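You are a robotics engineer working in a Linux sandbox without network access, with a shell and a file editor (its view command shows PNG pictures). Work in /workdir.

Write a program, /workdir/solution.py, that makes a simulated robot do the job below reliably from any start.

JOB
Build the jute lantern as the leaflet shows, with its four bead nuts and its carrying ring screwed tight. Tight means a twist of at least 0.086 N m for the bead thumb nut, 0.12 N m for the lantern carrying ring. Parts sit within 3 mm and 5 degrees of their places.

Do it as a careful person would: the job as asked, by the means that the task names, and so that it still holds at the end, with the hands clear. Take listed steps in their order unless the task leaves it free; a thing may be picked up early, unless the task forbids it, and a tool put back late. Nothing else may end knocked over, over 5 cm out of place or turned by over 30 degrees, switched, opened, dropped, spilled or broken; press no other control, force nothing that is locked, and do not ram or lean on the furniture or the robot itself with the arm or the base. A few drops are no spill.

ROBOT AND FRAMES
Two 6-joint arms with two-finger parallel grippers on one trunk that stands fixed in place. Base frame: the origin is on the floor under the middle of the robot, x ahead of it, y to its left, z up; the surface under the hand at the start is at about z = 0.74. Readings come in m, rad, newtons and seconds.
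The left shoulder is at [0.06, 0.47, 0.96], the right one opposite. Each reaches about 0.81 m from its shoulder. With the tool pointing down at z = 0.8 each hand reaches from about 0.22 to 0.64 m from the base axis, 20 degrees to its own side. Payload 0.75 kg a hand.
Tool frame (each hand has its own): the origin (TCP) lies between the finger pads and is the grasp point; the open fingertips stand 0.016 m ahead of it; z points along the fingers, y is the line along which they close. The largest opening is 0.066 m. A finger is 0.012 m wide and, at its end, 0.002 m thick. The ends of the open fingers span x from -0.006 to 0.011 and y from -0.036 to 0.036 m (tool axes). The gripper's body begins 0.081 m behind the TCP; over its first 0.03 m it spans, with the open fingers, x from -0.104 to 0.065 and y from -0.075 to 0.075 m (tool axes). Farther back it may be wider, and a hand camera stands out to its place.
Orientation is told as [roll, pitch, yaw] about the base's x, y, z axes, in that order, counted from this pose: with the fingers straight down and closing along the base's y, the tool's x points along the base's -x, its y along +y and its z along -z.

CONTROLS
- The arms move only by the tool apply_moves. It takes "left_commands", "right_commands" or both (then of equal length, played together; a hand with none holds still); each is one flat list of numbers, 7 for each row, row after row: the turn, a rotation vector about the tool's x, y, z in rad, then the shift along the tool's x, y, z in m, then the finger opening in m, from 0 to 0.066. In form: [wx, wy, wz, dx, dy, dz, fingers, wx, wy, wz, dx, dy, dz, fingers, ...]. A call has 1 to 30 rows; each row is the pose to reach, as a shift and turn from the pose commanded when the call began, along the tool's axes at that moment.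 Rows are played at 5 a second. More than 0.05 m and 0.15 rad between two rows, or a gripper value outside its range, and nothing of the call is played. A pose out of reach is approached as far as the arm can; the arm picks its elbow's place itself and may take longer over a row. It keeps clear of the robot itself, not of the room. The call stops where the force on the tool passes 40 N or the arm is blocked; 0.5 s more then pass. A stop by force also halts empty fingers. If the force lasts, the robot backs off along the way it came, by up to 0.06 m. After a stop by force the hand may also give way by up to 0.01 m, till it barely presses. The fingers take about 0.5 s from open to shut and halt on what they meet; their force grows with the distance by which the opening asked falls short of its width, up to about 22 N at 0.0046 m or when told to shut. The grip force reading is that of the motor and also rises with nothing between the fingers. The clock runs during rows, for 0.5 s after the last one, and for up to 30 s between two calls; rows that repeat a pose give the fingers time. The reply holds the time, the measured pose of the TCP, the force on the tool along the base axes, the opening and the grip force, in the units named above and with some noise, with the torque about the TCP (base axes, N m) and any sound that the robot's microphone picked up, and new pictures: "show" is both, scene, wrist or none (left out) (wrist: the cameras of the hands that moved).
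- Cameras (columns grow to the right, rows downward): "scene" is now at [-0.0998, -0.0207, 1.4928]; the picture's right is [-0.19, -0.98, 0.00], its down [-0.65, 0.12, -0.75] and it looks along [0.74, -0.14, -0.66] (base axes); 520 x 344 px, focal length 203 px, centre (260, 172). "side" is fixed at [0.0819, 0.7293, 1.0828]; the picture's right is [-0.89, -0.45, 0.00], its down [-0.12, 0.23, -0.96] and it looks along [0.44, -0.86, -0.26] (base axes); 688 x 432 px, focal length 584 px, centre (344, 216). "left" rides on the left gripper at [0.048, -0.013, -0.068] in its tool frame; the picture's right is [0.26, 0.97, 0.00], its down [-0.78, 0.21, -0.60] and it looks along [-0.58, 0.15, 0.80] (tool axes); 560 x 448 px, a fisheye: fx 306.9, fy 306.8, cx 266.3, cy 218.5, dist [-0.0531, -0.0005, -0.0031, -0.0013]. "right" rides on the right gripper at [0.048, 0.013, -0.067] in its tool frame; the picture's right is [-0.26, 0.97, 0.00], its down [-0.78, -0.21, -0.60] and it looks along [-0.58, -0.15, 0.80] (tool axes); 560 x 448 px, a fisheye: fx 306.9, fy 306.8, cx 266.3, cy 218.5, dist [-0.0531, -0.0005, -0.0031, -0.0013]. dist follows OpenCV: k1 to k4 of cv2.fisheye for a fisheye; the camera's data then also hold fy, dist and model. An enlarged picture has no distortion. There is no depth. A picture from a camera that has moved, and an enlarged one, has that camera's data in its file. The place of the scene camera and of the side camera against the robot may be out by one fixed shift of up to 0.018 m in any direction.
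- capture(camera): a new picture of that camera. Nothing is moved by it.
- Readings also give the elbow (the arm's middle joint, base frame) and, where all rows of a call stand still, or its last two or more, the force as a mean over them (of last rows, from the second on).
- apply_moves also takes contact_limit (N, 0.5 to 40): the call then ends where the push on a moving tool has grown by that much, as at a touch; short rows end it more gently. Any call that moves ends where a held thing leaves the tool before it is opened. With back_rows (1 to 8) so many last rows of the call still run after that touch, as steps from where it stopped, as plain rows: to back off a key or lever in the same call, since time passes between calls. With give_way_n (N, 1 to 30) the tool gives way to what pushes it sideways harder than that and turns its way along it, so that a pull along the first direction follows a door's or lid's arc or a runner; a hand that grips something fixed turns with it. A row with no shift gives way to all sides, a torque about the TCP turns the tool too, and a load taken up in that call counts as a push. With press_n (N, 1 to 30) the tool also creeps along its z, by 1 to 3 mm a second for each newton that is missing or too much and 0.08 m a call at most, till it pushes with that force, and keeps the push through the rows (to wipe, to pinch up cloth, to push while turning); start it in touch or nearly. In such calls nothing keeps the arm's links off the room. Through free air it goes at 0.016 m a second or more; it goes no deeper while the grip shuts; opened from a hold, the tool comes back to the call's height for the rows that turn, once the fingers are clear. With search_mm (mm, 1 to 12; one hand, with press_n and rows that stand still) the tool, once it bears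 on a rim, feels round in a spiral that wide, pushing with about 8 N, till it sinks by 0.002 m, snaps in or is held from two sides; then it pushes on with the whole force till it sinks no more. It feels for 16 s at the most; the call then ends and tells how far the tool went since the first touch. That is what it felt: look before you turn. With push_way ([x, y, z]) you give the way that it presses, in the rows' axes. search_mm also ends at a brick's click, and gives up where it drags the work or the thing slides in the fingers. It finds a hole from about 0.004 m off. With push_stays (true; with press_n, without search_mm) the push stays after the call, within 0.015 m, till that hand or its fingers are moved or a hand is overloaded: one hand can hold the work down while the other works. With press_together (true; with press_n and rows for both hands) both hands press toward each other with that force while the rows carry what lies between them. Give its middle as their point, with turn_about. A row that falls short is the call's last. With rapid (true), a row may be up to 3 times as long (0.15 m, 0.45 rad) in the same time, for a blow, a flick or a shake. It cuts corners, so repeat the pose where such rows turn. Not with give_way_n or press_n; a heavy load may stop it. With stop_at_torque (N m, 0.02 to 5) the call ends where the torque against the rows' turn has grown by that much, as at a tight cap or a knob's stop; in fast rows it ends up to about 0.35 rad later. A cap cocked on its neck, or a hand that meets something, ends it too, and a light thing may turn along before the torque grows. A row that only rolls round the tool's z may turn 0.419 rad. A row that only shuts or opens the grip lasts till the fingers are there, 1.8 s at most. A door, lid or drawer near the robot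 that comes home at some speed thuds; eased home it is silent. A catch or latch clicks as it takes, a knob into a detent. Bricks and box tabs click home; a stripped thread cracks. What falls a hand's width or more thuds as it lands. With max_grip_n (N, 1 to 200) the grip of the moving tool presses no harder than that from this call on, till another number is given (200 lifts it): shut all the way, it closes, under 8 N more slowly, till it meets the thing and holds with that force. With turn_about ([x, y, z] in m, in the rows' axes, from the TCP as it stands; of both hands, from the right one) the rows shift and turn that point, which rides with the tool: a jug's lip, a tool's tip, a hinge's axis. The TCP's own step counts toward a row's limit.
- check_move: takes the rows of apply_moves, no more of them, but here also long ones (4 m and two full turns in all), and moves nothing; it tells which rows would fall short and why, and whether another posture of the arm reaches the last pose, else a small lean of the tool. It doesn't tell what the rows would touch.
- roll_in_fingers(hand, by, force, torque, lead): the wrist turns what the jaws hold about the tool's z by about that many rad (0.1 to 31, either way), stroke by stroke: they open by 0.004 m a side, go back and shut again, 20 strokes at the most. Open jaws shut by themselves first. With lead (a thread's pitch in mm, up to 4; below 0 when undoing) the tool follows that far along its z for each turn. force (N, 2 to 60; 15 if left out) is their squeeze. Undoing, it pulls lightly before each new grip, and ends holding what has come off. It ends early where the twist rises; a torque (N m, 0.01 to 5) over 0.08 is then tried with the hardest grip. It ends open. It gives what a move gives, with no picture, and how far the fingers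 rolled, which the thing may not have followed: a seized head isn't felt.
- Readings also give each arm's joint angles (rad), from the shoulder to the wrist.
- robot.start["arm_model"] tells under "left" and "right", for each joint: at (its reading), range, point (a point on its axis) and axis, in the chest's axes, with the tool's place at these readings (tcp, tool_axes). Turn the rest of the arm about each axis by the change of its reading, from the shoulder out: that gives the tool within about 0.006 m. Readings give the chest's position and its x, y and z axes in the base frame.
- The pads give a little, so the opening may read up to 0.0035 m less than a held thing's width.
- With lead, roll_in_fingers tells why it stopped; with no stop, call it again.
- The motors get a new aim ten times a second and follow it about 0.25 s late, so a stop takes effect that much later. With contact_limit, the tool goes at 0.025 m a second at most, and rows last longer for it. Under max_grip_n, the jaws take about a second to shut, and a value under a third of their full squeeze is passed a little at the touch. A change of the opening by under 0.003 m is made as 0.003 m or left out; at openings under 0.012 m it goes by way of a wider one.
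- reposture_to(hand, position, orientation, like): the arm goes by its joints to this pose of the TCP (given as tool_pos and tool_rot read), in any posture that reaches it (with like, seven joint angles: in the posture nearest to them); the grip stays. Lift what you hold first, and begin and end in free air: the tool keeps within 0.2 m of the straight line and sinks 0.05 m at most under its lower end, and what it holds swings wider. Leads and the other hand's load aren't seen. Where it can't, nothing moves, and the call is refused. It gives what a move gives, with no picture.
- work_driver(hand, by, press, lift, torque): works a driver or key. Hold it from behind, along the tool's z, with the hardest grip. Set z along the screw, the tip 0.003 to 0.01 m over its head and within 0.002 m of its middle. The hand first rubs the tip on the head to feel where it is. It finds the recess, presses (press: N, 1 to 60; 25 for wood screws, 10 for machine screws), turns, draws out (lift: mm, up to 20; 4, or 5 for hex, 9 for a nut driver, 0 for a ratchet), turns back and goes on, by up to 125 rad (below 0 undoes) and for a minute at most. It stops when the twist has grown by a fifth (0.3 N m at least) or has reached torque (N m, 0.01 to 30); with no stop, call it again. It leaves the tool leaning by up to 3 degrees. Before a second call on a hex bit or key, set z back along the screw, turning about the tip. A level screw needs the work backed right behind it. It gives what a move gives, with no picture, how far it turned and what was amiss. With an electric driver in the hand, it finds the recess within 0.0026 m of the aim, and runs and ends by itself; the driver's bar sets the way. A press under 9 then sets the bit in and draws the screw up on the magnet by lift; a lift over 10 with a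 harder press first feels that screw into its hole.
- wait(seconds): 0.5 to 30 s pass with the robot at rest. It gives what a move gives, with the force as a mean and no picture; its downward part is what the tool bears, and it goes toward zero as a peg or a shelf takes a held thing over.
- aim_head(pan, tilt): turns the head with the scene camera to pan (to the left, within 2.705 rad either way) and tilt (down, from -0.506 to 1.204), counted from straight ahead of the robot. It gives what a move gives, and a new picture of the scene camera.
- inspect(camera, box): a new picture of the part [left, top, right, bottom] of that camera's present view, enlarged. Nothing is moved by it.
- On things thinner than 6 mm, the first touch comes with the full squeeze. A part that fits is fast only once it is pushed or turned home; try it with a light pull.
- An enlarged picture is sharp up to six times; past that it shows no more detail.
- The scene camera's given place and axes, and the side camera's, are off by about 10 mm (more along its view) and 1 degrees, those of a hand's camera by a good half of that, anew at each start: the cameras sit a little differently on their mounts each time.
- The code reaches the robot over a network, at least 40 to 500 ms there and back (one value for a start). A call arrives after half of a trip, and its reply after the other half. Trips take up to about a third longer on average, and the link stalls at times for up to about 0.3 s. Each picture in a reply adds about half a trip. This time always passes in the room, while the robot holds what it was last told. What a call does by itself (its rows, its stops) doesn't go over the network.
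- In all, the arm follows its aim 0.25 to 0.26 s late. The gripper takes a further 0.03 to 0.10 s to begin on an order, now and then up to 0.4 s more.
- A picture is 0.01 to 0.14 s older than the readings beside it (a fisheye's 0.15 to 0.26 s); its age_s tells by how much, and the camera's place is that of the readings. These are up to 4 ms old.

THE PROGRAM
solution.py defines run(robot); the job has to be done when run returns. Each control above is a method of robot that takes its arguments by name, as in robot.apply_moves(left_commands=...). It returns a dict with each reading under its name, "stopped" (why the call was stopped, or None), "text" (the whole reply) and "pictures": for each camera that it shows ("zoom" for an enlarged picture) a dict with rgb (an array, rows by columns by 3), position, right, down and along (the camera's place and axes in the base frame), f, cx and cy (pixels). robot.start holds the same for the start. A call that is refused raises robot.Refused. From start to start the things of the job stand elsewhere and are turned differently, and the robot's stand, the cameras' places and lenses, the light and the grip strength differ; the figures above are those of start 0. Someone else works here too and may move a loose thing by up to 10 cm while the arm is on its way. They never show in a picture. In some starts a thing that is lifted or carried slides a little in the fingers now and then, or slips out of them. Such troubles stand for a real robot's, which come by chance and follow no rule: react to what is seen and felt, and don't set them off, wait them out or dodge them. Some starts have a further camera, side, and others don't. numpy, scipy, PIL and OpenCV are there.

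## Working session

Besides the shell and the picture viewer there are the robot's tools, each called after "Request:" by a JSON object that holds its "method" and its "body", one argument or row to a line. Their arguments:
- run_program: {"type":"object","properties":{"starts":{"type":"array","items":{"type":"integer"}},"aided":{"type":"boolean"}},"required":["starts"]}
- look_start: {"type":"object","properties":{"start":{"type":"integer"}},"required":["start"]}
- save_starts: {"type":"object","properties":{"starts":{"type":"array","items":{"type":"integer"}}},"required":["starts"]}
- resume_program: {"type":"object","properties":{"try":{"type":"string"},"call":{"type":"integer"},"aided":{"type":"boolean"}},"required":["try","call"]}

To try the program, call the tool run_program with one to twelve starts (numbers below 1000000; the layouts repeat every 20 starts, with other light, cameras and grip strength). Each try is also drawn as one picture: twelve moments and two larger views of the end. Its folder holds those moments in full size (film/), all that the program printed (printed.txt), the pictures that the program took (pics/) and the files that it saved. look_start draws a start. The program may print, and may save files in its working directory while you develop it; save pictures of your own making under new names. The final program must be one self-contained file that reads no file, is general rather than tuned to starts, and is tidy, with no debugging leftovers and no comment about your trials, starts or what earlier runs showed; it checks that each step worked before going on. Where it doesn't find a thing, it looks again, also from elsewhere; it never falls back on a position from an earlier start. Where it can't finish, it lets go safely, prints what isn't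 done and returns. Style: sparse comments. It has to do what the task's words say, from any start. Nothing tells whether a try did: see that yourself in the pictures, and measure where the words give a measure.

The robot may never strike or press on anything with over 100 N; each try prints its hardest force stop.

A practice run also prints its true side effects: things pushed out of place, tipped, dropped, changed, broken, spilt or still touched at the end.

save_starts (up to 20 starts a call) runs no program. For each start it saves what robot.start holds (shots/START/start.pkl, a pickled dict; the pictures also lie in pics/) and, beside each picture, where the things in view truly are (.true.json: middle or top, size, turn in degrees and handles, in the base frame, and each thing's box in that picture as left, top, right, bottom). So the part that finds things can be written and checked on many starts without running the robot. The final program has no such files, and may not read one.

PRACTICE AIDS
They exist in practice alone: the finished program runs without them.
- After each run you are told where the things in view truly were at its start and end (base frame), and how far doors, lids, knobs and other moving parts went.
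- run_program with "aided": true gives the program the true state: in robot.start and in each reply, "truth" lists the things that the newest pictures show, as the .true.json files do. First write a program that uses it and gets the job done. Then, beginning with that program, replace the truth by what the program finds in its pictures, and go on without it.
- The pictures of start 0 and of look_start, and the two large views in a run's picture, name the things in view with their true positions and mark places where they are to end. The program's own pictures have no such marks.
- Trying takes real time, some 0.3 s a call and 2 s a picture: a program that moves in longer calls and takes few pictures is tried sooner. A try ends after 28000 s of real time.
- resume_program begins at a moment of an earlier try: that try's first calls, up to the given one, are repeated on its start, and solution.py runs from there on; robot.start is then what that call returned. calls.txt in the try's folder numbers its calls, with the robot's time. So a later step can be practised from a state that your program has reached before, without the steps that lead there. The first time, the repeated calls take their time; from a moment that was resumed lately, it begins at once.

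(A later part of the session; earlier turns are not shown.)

Request:
{"method": "run_program", "body": {
  "starts": [121,122,123,124,125,127,128,131,132,134,136,137]
}}

```text
start 121: the program ran to its end; ended at 4179 s after 2231 calls; force stops 0; side effects: none; picture: runs/023_start121/film.png
truly, at the start (base frame, m): brass candle socket middle [0.478, 0.235, 0.758], turned -5.0 degrees; battery candle middle [0.479, -0.422, 0.777], turned 36.0 degrees; grooved lantern post middle [0.425, 0.155, 0.802], turned 90.0 degrees; grooved lantern post middle [0.425, 0.09, 0.802], turned -180.0 degrees; grooved lantern post middle [0.425, -0.18, 0.802], turned 90.0 degrees; grooved lantern post middle [0.425, -0.245, 0.802], turned -180.0 degrees; rosette panel middle [0.535, 0.29, 0.8], turned -90.0 degrees; rosette panel middle [0.635, -0.38, 0.8], turned -90.0 degrees; lattice panel middle [0.535, -0.38, 0.8], turned -90.0 degrees; lattice panel middle [0.635, 0.29, 0.8], turned -90.0 degrees; lantern top plate middle [0.59, 0.145, 0.761], turned -90.0 degrees; lantern roof middle [0.579, -0.22, 0.787], turned -72.0 degrees; bead thumb nut middle [0.356, 0.261, 0.752], turned 158.0 degrees; bead thumb nut middle [0.368, -0.042, 0.756], turned -43.0 degrees; bead thumb nut middle [0.38, 0.18, 0.756], turned 96.0 degrees; bead thumb nut middle [0.347, -0.162, 0.75], turned -97.0 degrees
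truly, at the end (base frame, m): brass candle socket middle [0.555, -0.045, 0.77], turned -97.0 degrees; battery candle middle [0.555, -0.044, 0.793], turned 13.0 degrees; grooved lantern post middle [0.602, 0.0, 0.814], turned 179.0 degrees; grooved lantern post middle [0.51, 0.001, 0.814], turned -91.0 degrees; grooved lantern post middle [0.509, -0.09, 0.814], turned -1.0 degrees; grooved lantern post middle [0.601, -0.092, 0.814], turned 89.0 degrees; rosette panel middle [0.602, -0.046, 0.816], turned -91.0 degrees; rosette panel middle [0.51, -0.044, 0.816], turned -91.0 degrees; lattice panel middle [0.557, 0.0, 0.816], turned 179.0 degrees; lattice panel middle [0.555, -0.091, 0.816], turned 178.0 degrees; lantern top plate middle [0.556, -0.044, 0.871], turned -91.0 degrees; lantern roof middle [0.557, -0.044, 0.906], turned -2.0 degrees; bead thumb nut middle [0.509, -0.09, 0.882], turned -75.0 degrees; bead thumb nut middle [0.601, -0.091, 0.882], turned -61.0 degrees; bead thumb nut middle [0.51, 0.002, 0.882], turned -74.0 degrees; bead thumb nut middle [0.602, 0.001, 0.882], turned 148.0 degrees
The lantern is built.
calls 2231 robot s 4176.6 cpu 134 MB 265

start 122: the program ran to its end; ended at 3362 s after 2227 calls; force stops 0; side effects: none; picture: runs/023_start122/film.png
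truly, at the start (base frame, m): brass candle socket middle [0.398, 0.289, 0.758], turned 88.0 degrees; battery candle middle [0.505, -0.459, 0.768], turned 65.0 degrees; grooved lantern post middle [0.425, 0.155, 0.802], turned 90.0 degrees; grooved lantern post middle [0.425, 0.09, 0.802], turned 180.0 degrees; grooved lantern post middle [0.425, -0.18, 0.802], turned 90.0 degrees; grooved lantern post middle [0.425, -0.245, 0.802], turned 180.0 degrees; rosette panel middle [0.535, 0.29, 0.8], turned -90.0 degrees; rosette panel middle [0.635, -0.38, 0.8], turned -90.0 degrees; lattice panel middle [0.535, -0.38, 0.8], turned -90.0 degrees; lattice panel middle [0.635, 0.29, 0.8], turned -90.0 degrees; lantern top plate middle [0.59, 0.145, 0.761], turned -90.0 degrees; lantern roof middle [0.536, -0.204, 0.787], turned -4.0 degrees; bead thumb nut middle [0.388, -0.141, 0.756], turned 80.0 degrees; bead thumb nut middle [0.4, -0.068, 0.756], turned 150.0 degrees; bead thumb nut middle [0.388, 0.05, 0.756], turned 169.0 degrees; bead thumb nut middle [0.421, -0.295, 0.756], turned 177.0 degrees
truly, at the end (base frame, m): brass candle socket middle [0.556, -0.044, 0.77], turned -96.0 degrees; battery candle middle [0.556, -0.043, 0.793], turned 57.0 degrees; grooved lantern post middle [0.602, 0.001, 0.814], turned 179.0 degrees; grooved lantern post middle [0.51, 0.002, 0.814], turned -91.0 degrees; grooved lantern post middle [0.51, -0.09, 0.814], turned 0.0 degrees; grooved lantern post middle [0.602, -0.09, 0.814], turned 90.0 degrees; rosette panel middle [0.511, -0.043, 0.816], turned -90.0 degrees; rosette panel middle [0.602, -0.045, 0.816], turned -90.0 degrees; lattice panel middle [0.556, 0.001, 0.816], turned 179.0 degrees; lattice panel middle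 [0.556, -0.091, 0.816], turned 180.0 degrees; lantern top plate middle [0.556, -0.044, 0.871], turned -90.0 degrees; lantern roof middle [0.556, -0.045, 0.906], turned 0.0 degrees; bead thumb nut middle [0.51, 0.002, 0.882], turned -24.0 degrees; bead thumb nut middle [0.602, 0.001, 0.882], turned 92.0 degrees; bead thumb nut middle [0.509, -0.09, 0.882], turned 136.0 degrees; bead thumb nut middle [0.601, -0.091, 0.882], turned -5.0 degrees
Not done: no hand can bring the ring to its place. Still to fit: 1 x ring
calls 2227 robot s 3361.6 cpu 206 MB 266

start 123: the program ran to its end; ended at 2399 s after 1666 calls; force stops 0; side effects: none; picture: runs/023_start123/film.png
truly, at the start (base frame, m): brass candle socket middle [0.36, 0.078, 0.758], turned -38.0 degrees; battery candle middle [0.348, -0.482, 0.777], turned -112.0 degrees; grooved lantern post middle [0.375, 0.005, 0.802], turned 90.0 degrees; grooved lantern post middle [0.375, -0.06, 0.802], turned -180.0 degrees; grooved lantern post middle [0.375, -0.33, 0.802], turned 90.0 degrees; grooved lantern post middle [0.375, -0.395, 0.802], turned -180.0 degrees; rosette panel middle [0.485, 0.14, 0.8], turned -90.0 degrees; rosette panel middle [0.585, -0.53, 0.8], turned -90.0 degrees; lattice panel middle [0.485, -0.53, 0.8], turned -90.0 degrees; lattice panel middle [0.585, 0.14, 0.8], turned -90.0 degrees; lantern top plate middle [0.54, -0.005, 0.761], turned -90.0 degrees; lantern roof middle [0.544, -0.368, 0.787], turned -109.0 degrees; bead thumb nut middle [0.372, -0.277, 0.756], turned -65.0 degrees; bead thumb nut middle [0.34, -0.331, 0.756], turned -97.0 degrees; bead thumb nut middle [0.319, -0.079, 0.756], turned 161.0 degrees; bead thumb nut middle [0.433,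 -0.415, 0.756], turned -87.0 degrees
truly, at the end (base frame, m): brass candle socket middle [0.506, -0.195, 0.77], turned 74.0 degrees; battery candle middle [0.506, -0.194, 0.793], turned 135.0 degrees; grooved lantern post middle [0.459, -0.24, 0.814], turned -1.0 degrees; grooved lantern post middle [0.46, -0.148, 0.814], turned -91.0 degrees; grooved lantern post middle [0.551, -0.15, 0.814], turned 179.0 degrees; grooved lantern post middle [0.551, -0.242, 0.814], turned 89.0 degrees; rosette panel middle [0.46, -0.194, 0.816], turned -91.0 degrees; rosette panel middle [0.55, -0.196, 0.816], turned 90.0 degrees; lattice panel middle [0.505, -0.149, 0.816], turned -1.0 degrees; lattice panel middle [0.504, -0.241, 0.816], turned 179.0 degrees; lantern top plate middle [0.505, -0.195, 0.871], turned 179.0 degrees; lantern roof middle [0.505, -0.195, 0.906], turned -92.0 degrees; bead thumb nut middle [0.551, -0.242, 0.882], turned -133.0 degrees; bead thumb nut middle [0.552, -0.15, 0.882], turned -23.0 degrees; bead thumb nut middle [0.459, -0.24, 0.882], turned -166.0 degrees; bead thumb nut middle [0.46, -0.148, 0.882], turned -154.0 degrees
The lantern is built.
calls 1666 robot s 2398.7 cpu 120 MB 254

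start 124: the program ran to its end; ended at 3058 s after 1765 calls; force stops 0; side effects: none; picture: runs/023_start124/film.png
truly, at the start (base frame, m): brass candle socket middle [0.318, 0.289, 0.758], turned -17.0 degrees; battery candle middle [0.399, -0.422, 0.777], turned 87.0 degrees; grooved lantern post middle [0.325, 0.105, 0.802], turned 90.0 degrees; grooved lantern post middle [0.325, 0.04, 0.802], turned -180.0 degrees; grooved lantern post middle [0.325, -0.23, 0.802], turned 90.0 degrees; grooved lantern post middle [0.325, -0.295, 0.802], turned -180.0 degrees; rosette panel middle [0.435, 0.24, 0.8], turned -90.0 degrees; rosette panel middle [0.535, -0.43, 0.8], turned -90.0 degrees; lattice panel middle [0.435, -0.43, 0.8], turned -90.0 degrees; lattice panel middle [0.535, 0.24, 0.8], turned -90.0 degrees; lantern top plate middle [0.49, 0.095, 0.761], turned -90.0 degrees; lantern roof middle [0.486, -0.259, 0.787], turned -170.0 degrees; bead thumb nut middle [0.289, -0.081, 0.756], turned 90.0 degrees; bead thumb nut middle [0.282, -0.168, 0.756], turned 173.0 degrees; bead thumb nut middle [0.375, -0.319, 0.756], turned 107.0 degrees; bead thumb nut middle [0.266, -0.282, 0.756], turned -115.0 degrees
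truly, at the end (base frame, m): brass candle socket middle [0.455, -0.095, 0.77], turned -60.0 degrees; battery candle middle [0.455, -0.095, 0.793], turned 175.0 degrees; grooved lantern post middle [0.408, -0.14, 0.814], turned 0.0 degrees; grooved lantern post middle [0.41, -0.048, 0.814], turned -91.0 degrees; grooved lantern post middle [0.502, -0.049, 0.814], turned 180.0 degrees; grooved lantern post middle [0.501, -0.141, 0.814], turned 88.0 degrees; rosette panel middle [0.41, -0.093, 0.816], turned 89.0 degrees; rosette panel middle [0.502, -0.095, 0.816], turned -90.0 degrees; lattice panel middle [0.456, -0.048, 0.816], turned 179.0 degrees; lattice panel middle [0.455, -0.14, 0.816], turned 179.0 degrees; lantern top plate middle [0.455, -0.095, 0.871], turned -91.0 degrees; lantern roof middle [0.455, -0.095, 0.906], turned 178.0 degrees; bead thumb nut middle [0.502, -0.049, 0.882], turned -31.0 degrees; bead thumb nut middle [0.41, -0.048, 0.882], turned 128.0 degrees; bead thumb nut middle [0.501, -0.141, 0.882], turned 13.0 degrees; bead thumb nut middle [0.409, -0.14, 0.882], turned 105.0 degrees
The lantern is built.
calls 1765 robot s 3056.7 cpu 119 MB 250

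start 125: the program ran to its end; ended at 3418 s after 1906 calls; force stops 0; side effects: none; picture: runs/023_start125/film.png
truly, at the start (base frame, m): brass candle socket middle [0.413, 0.119, 0.758], turned 77.0 degrees; battery candle middle [0.543, -0.468, 0.777], turned 28.0 degrees; grooved lantern post middle [0.375, 0.055, 0.802], turned 90.0 degrees; grooved lantern post middle [0.375, -0.01, 0.802], turned 180.0 degrees; grooved lantern post middle [0.375, -0.28, 0.802], turned 90.0 degrees; grooved lantern post middle [0.375, -0.345, 0.802], turned 180.0 degrees; rosette panel middle [0.485, 0.19, 0.8], turned -90.0 degrees; rosette panel middle [0.585, -0.48, 0.8], turned -90.0 degrees; lattice panel middle [0.485, -0.48, 0.8], turned -90.0 degrees; lattice panel middle [0.585, 0.19, 0.8], turned -90.0 degrees; lantern top plate middle [0.54, 0.045, 0.761], turned -90.0 degrees; lantern roof middle [0.517, -0.345, 0.787], turned 178.0 degrees; bead thumb nut middle [0.297, -0.189, 0.75], turned 93.0 degrees; bead thumb nut middle [0.336, 0.062, 0.756], turned -29.0 degrees; bead thumb nut middle [0.316, -0.349, 0.756], turned 149.0 degrees; bead thumb nut middle [0.417, -0.29, 0.756], turned 39.0 degrees
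truly, at the end (base frame, m): brass candle socket middle [0.505, -0.145, 0.77], turned 122.0 degrees; battery candle middle [0.505, -0.146, 0.793], turned -64.0 degrees; grooved lantern post middle [0.458, -0.19, 0.814], turned -1.0 degrees; grooved lantern post middle [0.46, -0.098, 0.814], turned -91.0 degrees; grooved lantern post middle [0.551, -0.099, 0.814], turned 179.0 degrees; grooved lantern post middle [0.55, -0.192, 0.814], turned 89.0 degrees; rosette panel middle [0.459, -0.144, 0.816], turned -91.0 degrees; rosette panel middle [0.55, -0.147, 0.816], turned 89.0 degrees; lattice panel middle [0.505, -0.098, 0.816], turned -1.0 degrees; lattice panel middle [0.503, -0.191, 0.816], turned 179.0 degrees; lantern top plate middle [0.505, -0.145, 0.871], turned -1.0 degrees; lantern roof middle [0.505, -0.145, 0.906], turned 177.0 degrees; bead thumb nut middle [0.459, -0.098, 0.882], turned 167.0 degrees; bead thumb nut middle [0.55, -0.192, 0.882], turned -166.0 degrees; bead thumb nut middle [0.458, -0.19, 0.882], turned -9.0 degrees; bead thumb nut middle [0.551, -0.1, 0.882], turned -67.0 degrees
The lantern is built.
calls 1906 robot s 3415.8 cpu 130 MB 248

start 127: the program ran to its end; ended at 2498 s after 1640 calls; force stops 0; side effects: none; picture: runs/023_start127/film.png
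truly, at the start (base frame, m): brass candle socket middle [0.532, 0.187, 0.758], turned 162.0 degrees; battery candle middle [0.654, -0.466, 0.773], turned -81.0 degrees; grooved lantern post middle [0.375, 0.005, 0.802], turned 90.0 degrees; grooved lantern post middle [0.375, -0.06, 0.802], turned 180.0 degrees; grooved lantern post middle [0.375, -0.33, 0.802], turned 90.0 degrees; grooved lantern post middle [0.375, -0.395, 0.802], turned 180.0 degrees; rosette panel middle [0.485, 0.14, 0.8], turned -90.0 degrees; rosette panel middle [0.585, -0.53, 0.8], turned -90.0 degrees; lattice panel middle [0.485, -0.53, 0.8], turned -90.0 degrees; lattice panel middle [0.585, 0.14, 0.8], turned -90.0 degrees; lantern top plate middle [0.54, -0.005, 0.761], turned -90.0 degrees; lantern roof middle [0.54, -0.385, 0.787], turned -90.0 degrees; bead thumb nut middle [0.453, -0.291, 0.756], turned 126.0 degrees; bead thumb nut middle [0.445, -0.336, 0.756], turned -44.0 degrees; bead thumb nut middle [0.317, -0.257, 0.756], turned 58.0 degrees; bead thumb nut middle [0.336, 0.034, 0.756], turned 64.0 degrees
truly, at the end (base frame, m): brass candle socket middle [0.506, -0.195, 0.77], turned -159.0 degrees; battery candle middle [0.507, -0.194, 0.793], turned 43.0 degrees; grooved lantern post middle [0.459, -0.24, 0.814], turned -1.0 degrees; grooved lantern post middle [0.461, -0.147, 0.814], turned -91.0 degrees; grooved lantern post middle [0.553, -0.149, 0.814], turned 180.0 degrees; grooved lantern post middle [0.552, -0.242, 0.814], turned 89.0 degrees; rosette panel middle [0.461, -0.193, 0.816], turned -91.0 degrees; rosette panel middle [0.553, -0.195, 0.816], turned 89.0 degrees; lattice panel middle [0.507, -0.149, 0.816], turned -1.0 degrees; lattice panel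 middle [0.506, -0.24, 0.816], turned 178.0 degrees; lantern top plate middle [0.506, -0.194, 0.871], turned 179.0 degrees; lantern roof middle [0.506, -0.194, 0.906], turned -93.0 degrees; bead thumb nut middle [0.46, -0.148, 0.882], turned 43.0 degrees; bead thumb nut middle [0.552, -0.149, 0.882], turned 49.0 degrees; bead thumb nut middle [0.459, -0.24, 0.882], turned 97.0 degrees; bead thumb nut middle [0.551, -0.241, 0.882], turned 16.0 degrees
The lantern is built.
calls 1640 robot s 2497.4 cpu 134 MB 265

start 128: the program ran to its end; ended at 3893 s after 2084 calls; force stops 0; side effects: none; picture: runs/023_start128/film.png
truly, at the start (base frame, m): brass candle socket middle [0.43, 0.163, 0.758], turned 139.0 degrees; battery candle middle [0.681, -0.378, 0.777], turned -42.0 degrees; grooved lantern post middle [0.425, 0.105, 0.802], turned 90.0 degrees; grooved lantern post middle [0.425, 0.04, 0.802], turned -180.0 degrees; grooved lantern post middle [0.425, -0.23, 0.802], turned 90.0 degrees; grooved lantern post middle [0.425, -0.295, 0.802], turned -180.0 degrees; rosette panel middle [0.535, 0.24, 0.8], turned -90.0 degrees; rosette panel middle [0.635, -0.43, 0.8], turned -90.0 degrees; lattice panel middle [0.535, -0.43, 0.8], turned -90.0 degrees; lattice panel middle [0.635, 0.24, 0.8], turned -90.0 degrees; lantern top plate middle [0.59, 0.095, 0.761], turned -90.0 degrees; lantern roof middle [0.58, -0.242, 0.787], turned -176.0 degrees; bead thumb nut middle [0.355, -0.161, 0.752], turned -115.0 degrees; bead thumb nut middle [0.376, 0.032, 0.756], turned 67.0 degrees; bead thumb nut middle [0.425, -0.182, 0.756], turned 46.0 degrees; bead thumb nut middle [0.377, -0.444, 0.756], turned -105.0 degrees
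truly, at the end (base frame, m): brass candle socket middle [0.555, -0.095, 0.77], turned -162.0 degrees; battery candle middle [0.554, -0.095, 0.793], turned -65.0 degrees; grooved lantern post middle [0.509, -0.14, 0.814], turned -1.0 degrees; grooved lantern post middle [0.51, -0.048, 0.814], turned -90.0 degrees; grooved lantern post middle [0.602, -0.049, 0.814], turned 179.0 degrees; grooved lantern post middle [0.601, -0.141, 0.814], turned 89.0 degrees; rosette panel middle [0.602, -0.096, 0.816], turned -90.0 degrees; rosette panel middle [0.509, -0.094, 0.816], turned -90.0 degrees; lattice panel middle [0.556, -0.049, 0.816], turned 179.0 degrees; lattice panel middle [0.555, -0.141, 0.816], turned 179.0 degrees; lantern top plate middle [0.555, -0.094, 0.871], turned 179.0 degrees; lantern roof middle [0.555, -0.094, 0.906], turned 178.0 degrees; bead thumb nut middle [0.509, -0.14, 0.882], turned 64.0 degrees; bead thumb nut middle [0.51, -0.048, 0.882], turned -14.0 degrees; bead thumb nut middle [0.602, -0.049, 0.882], turned -56.0 degrees; bead thumb nut middle [0.601, -0.141, 0.882], turned -1.0 degrees
The lantern is built.
calls 2084 robot s 3890.9 cpu 147 MB 262

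start 131: the program ran to its end; ended at 2636 s after 1674 calls; force stops 0; side effects: none; picture: runs/023_start131/film.png
truly, at the start (base frame, m): brass candle socket middle [0.367, 0.172, 0.758], turned 49.0 degrees; battery candle middle [0.432, -0.607, 0.768], turned 12.0 degrees; grooved lantern post middle [0.325, 0.005, 0.802], turned 90.0 degrees; grooved lantern post middle [0.325, -0.06, 0.802], turned 180.0 degrees; grooved lantern post middle [0.325, -0.33, 0.802], turned 90.0 degrees; grooved lantern post middle [0.325, -0.395, 0.802], turned 180.0 degrees; rosette panel middle [0.435, 0.14, 0.8], turned -90.0 degrees; rosette panel middle [0.535, -0.53, 0.8], turned -90.0 degrees; lattice panel middle [0.435, -0.53, 0.8], turned -90.0 degrees; lattice panel middle [0.535, 0.14, 0.8], turned -90.0 degrees; lantern top plate middle [0.49, -0.005, 0.761], turned -90.0 degrees; lantern roof middle [0.454, -0.382, 0.787], turned 27.0 degrees; bead thumb nut middle [0.275, 0.008, 0.756], turned -115.0 degrees; bead thumb nut middle [0.269, -0.139, 0.756], turned -109.0 degrees; bead thumb nut middle [0.311, -0.284, 0.756], turned -127.0 degrees; bead thumb nut middle [0.301, -0.185, 0.756], turned -100.0 degrees
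truly, at the end (base frame, m): brass candle socket middle [0.454, -0.195, 0.77], turned -167.0 degrees; battery candle middle [0.453, -0.195, 0.793], turned 33.0 degrees; grooved lantern post middle [0.408, -0.241, 0.814], turned -1.0 degrees; grooved lantern post middle [0.5, -0.242, 0.814], turned 89.0 degrees; grooved lantern post middle [0.501, -0.15, 0.814], turned -180.0 degrees; grooved lantern post middle [0.409, -0.148, 0.814], turned -90.0 degrees; rosette panel middle [0.409, -0.195, 0.816], turned 89.0 degrees; rosette panel middle [0.5, -0.197, 0.816], turned -91.0 degrees; lattice panel middle [0.455, -0.149, 0.816], turned 179.0 degrees; lattice panel middle [0.453, -0.242, 0.816], turned 179.0 degrees; lantern top plate middle [0.455, -0.195, 0.871], turned 179.0 degrees; lantern roof middle [0.455, -0.195, 0.906], turned 178.0 degrees; bead thumb nut middle [0.408, -0.24, 0.882], turned -131.0 degrees; bead thumb nut middle [0.409, -0.148, 0.882], turned -166.0 degrees; bead thumb nut middle [0.501, -0.15, 0.882], turned 142.0 degrees; bead thumb nut middle [0.5, -0.242, 0.882], turned 179.0 degrees
The lantern is built.
calls 1674 robot s 2634.6 cpu 120 MB 243

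start 132: the program ran to its end; ended at 3532 s after 2168 calls; force stops 0; side effects: none; picture: runs/023_start132/film.png
truly, at the start (base frame, m): brass candle socket middle [0.369, 0.286, 0.758], turned -25.0 degrees; battery candle middle [0.437, -0.428, 0.777], turned 16.0 degrees; grooved lantern post middle [0.375, 0.155, 0.802], turned 90.0 degrees; grooved lantern post middle [0.375, 0.09, 0.802], turned -180.0 degrees; grooved lantern post middle [0.375, -0.18, 0.802], turned 90.0 degrees; grooved lantern post middle [0.375, -0.245, 0.802], turned -180.0 degrees; rosette panel middle [0.485, 0.29, 0.8], turned -90.0 degrees; rosette panel middle [0.585, -0.38, 0.8], turned -90.0 degrees; lattice panel middle [0.485, -0.38, 0.8], turned -90.0 degrees; lattice panel middle [0.585, 0.29, 0.8], turned -90.0 degrees; lantern top plate middle [0.54, 0.145, 0.761], turned -90.0 degrees; lantern roof middle [0.54, -0.235, 0.787], turned -90.0 degrees; bead thumb nut middle [0.331, -0.095, 0.756], turned 130.0 degrees; bead thumb nut middle [0.336, -0.03, 0.756], turned 25.0 degrees; bead thumb nut middle [0.437, -0.248, 0.756], turned 115.0 degrees; bead thumb nut middle [0.317, -0.194, 0.756], turned 72.0 degrees
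truly, at the end (base frame, m): brass candle socket middle [0.503, -0.045, 0.77], turned 35.0 degrees; battery candle middle [0.502, -0.045, 0.793], turned 104.0 degrees; grooved lantern post middle [0.458, 0.002, 0.814], turned -91.0 degrees; grooved lantern post middle [0.551, 0.001, 0.814], turned 179.0 degrees; grooved lantern post middle [0.457, -0.09, 0.814], turned -1.0 degrees; grooved lantern post middle [0.549, -0.092, 0.814], turned 89.0 degrees; rosette panel middle [0.457, -0.045, 0.816], turned -91.0 degrees; rosette panel middle [0.549, -0.047, 0.816], turned -91.0 degrees; lattice panel middle [0.503, 0.0, 0.816], turned 0.0 degrees; lattice panel middle [0.502, -0.091, 0.816], turned 179.0 degrees; lantern top plate middle [0.503, -0.045, 0.871], turned -91.0 degrees; lantern roof middle [0.504, -0.045, 0.906], turned -92.0 degrees; bead thumb nut middle [0.549, -0.092, 0.882], turned 17.0 degrees; bead thumb nut middle [0.459, 0.002, 0.882], turned -120.0 degrees; bead thumb nut middle [0.551, 0.0, 0.882], turned 151.0 degrees; bead thumb nut middle [0.457, -0.09, 0.882], turned 140.0 degrees
The lantern is built.
calls 2168 robot s 3530.4 cpu 146 MB 264

start 134: the program ran to its end; ended at 3115 s after 1967 calls; force stops 0; side effects: none; picture: runs/023_start134/film.png
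truly, at the start (base frame, m): brass candle socket middle [0.633, 0.218, 0.758], turned -167.0 degrees; battery candle middle [0.406, -0.354, 0.777], turned -108.0 degrees; grooved lantern post middle [0.375, 0.105, 0.802], turned 90.0 degrees; grooved lantern post middle [0.375, 0.04, 0.802], turned -180.0 degrees; grooved lantern post middle [0.375, -0.23, 0.802], turned 90.0 degrees; grooved lantern post middle [0.375, -0.295, 0.802], turned -180.0 degrees; rosette panel middle [0.485, 0.24, 0.8], turned -90.0 degrees; rosette panel middle [0.585, -0.43, 0.8], turned -90.0 degrees; lattice panel middle [0.485, -0.43, 0.8], turned -90.0 degrees; lattice panel middle [0.585, 0.24, 0.8], turned -90.0 degrees; lantern top plate middle [0.54, 0.095, 0.761], turned -90.0 degrees; lantern roof middle [0.548, -0.27, 0.787], turned -80.0 degrees; bead thumb nut middle [0.324, -0.031, 0.756], turned 28.0 degrees; bead thumb nut middle [0.306, -0.38, 0.752], turned 60.0 degrees; bead thumb nut middle [0.325, -0.289, 0.756], turned -138.0 degrees; bead thumb nut middle [0.3, 0.094, 0.75], turned 87.0 degrees
truly, at the end (base frame, m): brass candle socket middle [0.503, -0.096, 0.77], turned -111.0 degrees; battery candle middle [0.502, -0.096, 0.793], turned 71.0 degrees; grooved lantern post middle [0.457, -0.141, 0.814], turned -1.0 degrees; grooved lantern post middle [0.458, -0.049, 0.814], turned -91.0 degrees; grooved lantern post middle [0.55, -0.05, 0.814], turned 179.0 degrees; grooved lantern post middle [0.549, -0.143, 0.814], turned 89.0 degrees; rosette panel middle [0.457, -0.096, 0.816], turned -91.0 degrees; rosette panel middle [0.549, -0.098, 0.816], turned -91.0 degrees; lattice panel middle [0.503, -0.05, 0.816], turned -1.0 degrees; lattice panel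 middle [0.502, -0.142, 0.816], turned 179.0 degrees; lantern top plate middle [0.503, -0.097, 0.871], turned -91.0 degrees; lantern roof middle [0.503, -0.097, 0.906], turned 88.0 degrees; bead thumb nut middle [0.55, -0.05, 0.882], turned -75.0 degrees; bead thumb nut middle [0.457, -0.141, 0.882], turned -175.0 degrees; bead thumb nut middle [0.549, -0.142, 0.882], turned -61.0 degrees; bead thumb nut middle [0.458, -0.049, 0.882], turned 109.0 degrees
The lantern is built.
calls 1967 robot s 3114.2 cpu 132 MB 265

start 136: the program ran to its end; ended at 3659 s after 1902 calls; force stops 0; side effects: none; picture: runs/023_start136/film.png
truly, at the start (base frame, m): brass candle socket middle [0.441, 0.238, 0.758], turned 126.0 degrees; battery candle middle [0.414, -0.401, 0.777], turned -47.0 degrees; grooved lantern post middle [0.425, 0.055, 0.802], turned 90.0 degrees; grooved lantern post middle [0.425, -0.01, 0.802], turned 180.0 degrees; grooved lantern post middle [0.425, -0.28, 0.802], turned 90.0 degrees; grooved lantern post middle [0.425, -0.345, 0.802], turned 180.0 degrees; rosette panel middle [0.535, 0.19, 0.8], turned -90.0 degrees; rosette panel middle [0.635, -0.48, 0.8], turned -90.0 degrees; lattice panel middle [0.535, -0.48, 0.8], turned -90.0 degrees; lattice panel middle [0.635, 0.19, 0.8], turned -90.0 degrees; lantern top plate middle [0.59, 0.045, 0.761], turned -90.0 degrees; lantern roof middle [0.556, -0.336, 0.787], turned -113.0 degrees; bead thumb nut middle [0.356, -0.033, 0.752], turned 101.0 degrees; bead thumb nut middle [0.47, 0.087, 0.756], turned -6.0 degrees; bead thumb nut middle [0.425, -0.102, 0.756], turned 169.0 degrees; bead thumb nut middle [0.384, 0.076, 0.756], turned -162.0 degrees
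truly, at the end (base frame, m): brass candle socket middle [0.556, -0.145, 0.77], turned -48.0 degrees; battery candle middle [0.557, -0.146, 0.793], turned -145.0 degrees; grooved lantern post middle [0.508, -0.19, 0.814], turned -1.0 degrees; grooved lantern post middle [0.51, -0.098, 0.814], turned -91.0 degrees; grooved lantern post middle [0.602, -0.099, 0.814], turned 179.0 degrees; grooved lantern post middle [0.601, -0.192, 0.814], turned 89.0 degrees; rosette panel middle [0.51, -0.144, 0.816], turned -91.0 degrees; rosette panel middle [0.602, -0.147, 0.816], turned 89.0 degrees; lattice panel middle [0.556, -0.098, 0.816], turned 179.0 degrees; lattice panel middle [0.555, -0.191, 0.816], turned 179.0 degrees; lantern top plate middle [0.556, -0.145, 0.871], turned 180.0 degrees; lantern roof middle [0.556, -0.145, 0.906], turned -92.0 degrees; bead thumb nut middle [0.509, -0.19, 0.882], turned -15.0 degrees; bead thumb nut middle [0.51, -0.098, 0.882], turned 93.0 degrees; bead thumb nut middle [0.602, -0.099, 0.882], turned 161.0 degrees; bead thumb nut middle [0.601, -0.191, 0.882], turned 87.0 degrees
The lantern is built.
calls 1902 robot s 3656.9 cpu 134 MB 255

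start 137: the program ran to its end; ended at 2749 s after 1681 calls; force stops 0; side effects: none; picture: runs/023_start137/film.png
truly, at the start (base frame, m): brass candle socket middle [0.312, 0.372, 0.758], turned 97.0 degrees; battery candle middle [0.356, -0.28, 0.777], turned 178.0 degrees; grooved lantern post middle [0.325, 0.205, 0.802], turned 90.0 degrees; grooved lantern post middle [0.325, 0.14, 0.802], turned 180.0 degrees; grooved lantern post middle [0.325, -0.13, 0.802], turned 90.0 degrees; grooved lantern post middle [0.325, -0.195, 0.802], turned 180.0 degrees; rosette panel middle [0.435, 0.34, 0.8], turned -90.0 degrees; rosette panel middle [0.535, -0.33, 0.8], turned -90.0 degrees; lattice panel middle [0.435, -0.33, 0.8], turned -90.0 degrees; lattice panel middle [0.535, 0.34, 0.8], turned -90.0 degrees; lantern top plate middle [0.49, 0.195, 0.761], turned -90.0 degrees; lantern roof middle [0.49, -0.185, 0.787], turned -90.0 degrees; bead thumb nut middle [0.381, 0.198, 0.756], turned 106.0 degrees; bead thumb nut middle [0.274, -0.068, 0.756], turned -133.0 degrees; bead thumb nut middle [0.279, -0.194, 0.756], turned -140.0 degrees; bead thumb nut middle [0.294, -0.235, 0.756], turned 1.0 degrees
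truly, at the end (base frame, m): brass candle socket middle [0.455, 0.005, 0.77], turned -131.0 degrees; battery candle middle [0.455, 0.005, 0.793], turned 45.0 degrees; grooved lantern post middle [0.502, 0.051, 0.814], turned -180.0 degrees; grooved lantern post middle [0.41, 0.052, 0.814], turned -91.0 degrees; grooved lantern post middle [0.409, -0.04, 0.814], turned 0.0 degrees; grooved lantern post middle [0.501, -0.041, 0.814], turned 89.0 degrees; rosette panel middle [0.501, 0.005, 0.816], turned 89.0 degrees; rosette panel middle [0.409, 0.005, 0.816], turned -90.0 degrees; lattice panel middle [0.455, -0.04, 0.816], turned 0.0 degrees; lattice panel middle [0.455, 0.051, 0.816], turned 0.0 degrees; lantern top plate middle [0.456, 0.006, 0.871], turned -91.0 degrees; lantern roof middle [0.456, 0.007, 0.906], turned -90.0 degrees; bead thumb nut middle [0.502, 0.051, 0.882], turned -146.0 degrees; bead thumb nut middle [0.41, 0.052, 0.882], turned -52.0 degrees; bead thumb nut middle [0.409, -0.04, 0.882], turned 123.0 degrees; bead thumb nut middle [0.501, -0.041, 0.882], turned -129.0 degrees
Not done: no hand can bring the ring to its place. Still to fit: 1 x ring
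calls 1681 robot s 2748.7 cpu 131 MB 252
```

```bash
cd /workdir; for s in 122 137; do echo == $s; awk '/STEP 16/{f=1} f' runs/023_start$s/log.txt | cut -c1-200 | head -30; done; for d in runs/023*; do echo $d; grep TROUBLE $d/log.txt | cut -c1-120; done
```

```text
== 122
[2158 3229s] STEP 16 ring
[2163 3243s] look275 q=0.75 s[ 0.    0.    0.    0.12 -0.01 -0.11] base [-1.04  0.96 -0.45] 0.0s
[2168 3253s] look276 q=0.82 r[-0.02 -0.02 -0.    0.04 -0.09  0.07] s[ 0.01  0.    0.01  0.09 -0.1  -0.09] base [-1.04  0.96 -0.45] 0.1s
[2168 3253s] GONE ring [ 142.57 -363.5     4.89] 1.00 0.99
[2169 3253s] FOUND ring 0.77 0.62 1.00 p[ 144.19 -362.7     3.33] lean[ 43.89 -34.88] yaw51.4
[2169 3253s] EXAMINED ring p[ 141.68 -363.06    6.12] lean[ 44.08 -34.56] yaw50.3
[2169 3253s] PLAN ring inf None None
[2169 3253s] TROUBLE Trouble('no hand can bring the ring to its place')
[2170 3253s] look277 q=0.76 s[ 0.   -0.   -0.    0.06 -0.   -0.02] base [-1.05  0.52 -0.06] 0.1s
[2174 3263s] look278 q=0.76 s[-0.   0.   0.   0.1  0.  -0.1] base [-1.17  1.07 -0.4 ] 0.1s
[2179 3272s] look279 q=0.83 r[-0.01 -0.01  0.    0.    0.05  0.08] s[ 0.01  0.    0.01  0.06 -0.06 -0.07] base [-1.17  1.07 -0.4 ] 0.1s
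[2179 3272s] GONE ring [ 141.68 -363.06    6.12] 1.00 1.00
[2180 3272s] FOUND ring 0.76 0.65 1.00 p[ 144.36 -362.76    3.12] lean[ 43.89 -34.8 ] yaw51.3
[2180 3272s] EXAMINED ring p[ 142.22 -363.07    5.55] lean[ 43.97 -34.73] yaw50.2
[2180 3272s] PLAN ring inf None None
[2180 3272s] TROUBLE Trouble('no hand can bring the ring to its place')
[2181 3272s] look280 q=0.76 s[-0.   -0.   -0.    0.06 -0.02 -0.02] base [-0.95  0.36  0.15] 0.1s
[2185 3283s] look281 q=0.76 s[-0.    0.   -0.    0.09  0.02 -0.1 ] base [-1.16  1.05 -0.33] 0.0s
[2190 3292s] look282 q=0.83 r[ 0.   -0.   -0.   -0.11 -0.05  0.02] s[ 0.01  0.    0.01  0.05 -0.04 -0.06] base [-1.16  1.05 -0.33] 0.1s
[2190 3292s] GONE ring [ 142.22 -363.07    5.55] 1.00 0.99
[2191 3292s] FOUND ring 0.77 0.64 1.00 p[ 144.27 -362.71    3.17] lean[ 43.84 -34.85] yaw51.3
[2191 3292s] EXAMINED ring p[ 142.29 -363.      5.43] lean[ 44.08 -34.55] yaw50.5
[2191 3292s] PLAN ring inf None None
[2191 3292s] TROUBLE Trouble('no hand can bring the ring to its place')
[2192 3292s] look283 q=0.77 s[-0.   -0.   -0.    0.05 -0.04 -0.02] base [-0.98  0.59  0.11] 0.1s
[2196 3302s] look284 q=0.76 s[-0.    0.   -0.    0.08  0.02 -0.08] base [-1.11  1.07 -0.31] 0.1s
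[2201 3311s] look285 q=0.83 r[-0.01 -0.   -0.    0.01 -0.01  0.02] s[ 0.01  0.    0.01  0.04 -0.03 -0.05] base [-1.11  1.07 -0.31] 0.1s
[2201 3311s] GONE ring [ 142.29 -363.      5.43] 1.00 1.00
[2202 3311s] FOUND ring 0.75 0.66 1.00 p[ 143.84 -362.74    3.81] lean[ 43.86 -34.92] yaw51.2
[2202 3311s] EXAMINED ring p[ 142.31 -363.      5.49] lean[ 44.02 -34.63] yaw50.3
== 137
[1612 2610s] STEP 16 ring
[1617 2625s] look213 q=0.75 s[-0.    0.    0.    0.02 -0.   -0.03] base [-0.56  0.36 -0.27] 0.1s
[1622 2634s] look214 q=0.75 r[-0.05 -0.04 -0.04 -0.17 -0.18  0.17] s[ 0.01  0.    0.    0.04 -0.03 -0.03] base [-0.61  0.28 -0.31] 0.1s
[1622 2634s] GONE ring [ 125.93 -321.3     8.58] 1.00 0.63
[1623 2634s] FOUND ring 0.46 0.69 1.00 p[ 153.46 -344.73   14.3 ] lean[-40.8   38.68] yaw-121.7
[1623 2634s] EXAMINED ring p[ 145.3  -352.25    2.45] lean[-26.35  50.69] yaw-131.9
[1623 2634s] PLAN ring inf None None
[1623 2634s] TROUBLE Trouble('no hand can bring the ring to its place')
[1624 2634s] look215 q=0.77 s[-0.    0.   -0.    0.02 -0.03 -0.01] base [-0.55  0.58 -0.26] 0.1s
[1628 2646s] look216 q=0.74 s[-0.    0.    0.    0.04 -0.   -0.01] base [-0.55  0.34 -0.31] 0.1s
[1633 2655s] look217 q=0.74 r[-0.01 -0.01 -0.01 -0.01 -0.09 -0.04] s[ 0.    0.    0.    0.04 -0.02 -0.04] base [-0.63  0.13 -0.31] 0.1s
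[1633 2655s] GONE ring [ 145.3  -352.25    2.45] 1.00 0.98
[1634 2655s] FOUND ring 0.61 0.69 1.00 p[ 145.64 -352.41    2.36] lean[-27.47  50.22] yaw-136.5
[1634 2655s] EXAMINED ring p[ 145.43 -352.17    2.56] lean[-26.57  50.58] yaw-132.7
[1634 2655s] PLAN ring inf None None
[1634 2655s] TROUBLE Trouble('no hand can bring the ring to its place')
[1635 2655s] look218 q=0.77 s[-0.    0.   -0.    0.01 -0.04 -0.  ] base [-0.54  0.59 -0.19] 0.1s
[1639 2666s] look219 q=0.74 s[-0.    0.   -0.    0.03  0.   -0.01] base [-0.55  0.39 -0.33] 0.1s
[1644 2675s] look220 q=0.74 r[-0.01 -0.   -0.02 -0.23 -0.01  0.01] s[ 0.    0.    0.    0.03 -0.02 -0.03] base [-0.64  0.15 -0.35] 0.1s
[1644 2675s] GONE ring [ 145.43 -352.17    2.56] 1.00 0.98
[1645 2675s] FOUND ring 0.63 0.69 1.00 p[ 145.6  -352.39    2.21] lean[-27.25  50.3 ] yaw-134.7
[1645 2675s] EXAMINED ring p[ 145.39 -352.17    2.5 ] lean[-26.51  50.61] yaw-132.6
[1645 2675s] PLAN ring inf None None
[1645 2675s] TROUBLE Trouble('no hand can bring the ring to its place')
[1646 2675s] look221 q=0.77 s[-0.    0.   -0.    0.01 -0.03 -0.  ] base [-0.54  0.59 -0.24] 0.1s
[1650 2686s] look222 q=0.74 s[-0.    0.   -0.    0.03  0.01  0.  ] base [-0.58  0.39 -0.35] 0.1s
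[1655 2695s] look223 q=0.75 r[-0.01 -0.01 -0.01 -0.04 -0.05  0.05] s[ 0.    0.    0.    0.03 -0.01 -0.03] base [-0.66  0.16 -0.38] 0.1s
[1655 2695s] GONE ring [ 145.39 -352.17    2.5 ] 1.00 0.98
[1656 2695s] FOUND ring 0.64 0.70 1.00 p[ 145.57 -352.37    2.35] lean[-27.23  50.34] yaw-134.4
[1656 2695s] EXAMINED ring p[ 145.38 -352.18    2.45] lean[-26.52  50.6 ] yaw-132.7
runs/023_start121
runs/023_start122
[162 214s] TROUBLE Trouble('no hand can bring the socket to its place')
[234 300s] TROUBLE Trouble('no hand can bring the socket to its place')
[312 420s] TROUBLE Trouble('the right arm does not reach that far')
[2169 3253s] TROUBLE Trouble('no hand can bring the ring to its place')
[2180 3272s] TROUBLE Trouble('no hand can bring the ring to its place')
[2191 3292s] TROUBLE Trouble('no hand can bring the ring to its place')
[2202 3311s] TROUBLE Trouble('no hand can bring the ring to its place')
[2213 3331s] TROUBLE Trouble('no hand can bring the ring to its place')
[2224 3351s] TROUBLE Trouble('no hand can bring the ring to its place')
runs/023_start123
runs/023_start124
runs/023_start125
[83 133s] TROUBLE Trouble('the socket is not where it was')
[857 1481s] TROUBLE Trouble('the right arm does not reach that far')
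runs/023_start127
runs/023_start128
[156 268s] TROUBLE Trouble('no hand can bring the socket to its place')
[1152 2080s] TROUBLE Trouble('the grip missed the nut')
runs/023_start131
runs/023_start132
[1885 3032s] TROUBLE Stopped('the right arm was stopped in row 7 (right hand): the held thing left the tool; the command
runs/023_start134
[811 1209s] TROUBLE Trouble('the nut is not where it was')
runs/023_start136
[109 207s] TROUBLE Trouble('the socket is not where it was')
runs/023_start137
[1021 1588s] TROUBLE Trouble('the right arm does not reach that far')
[1623 2634s] TROUBLE Trouble('no hand can bring the ring to its place')
[1634 2655s] TROUBLE Trouble('no hand can bring the ring to its place')
[1645 2675s] TROUBLE Trouble('no hand can bring the ring to its place')
[1656 2695s] TROUBLE Trouble('no hand can bring the ring to its place')
[1667 2716s] TROUBLE Trouble('no hand can bring the ring to its place')
[1678 2737s] TROUBLE Trouble('no hand can bring the ring to its place')
```

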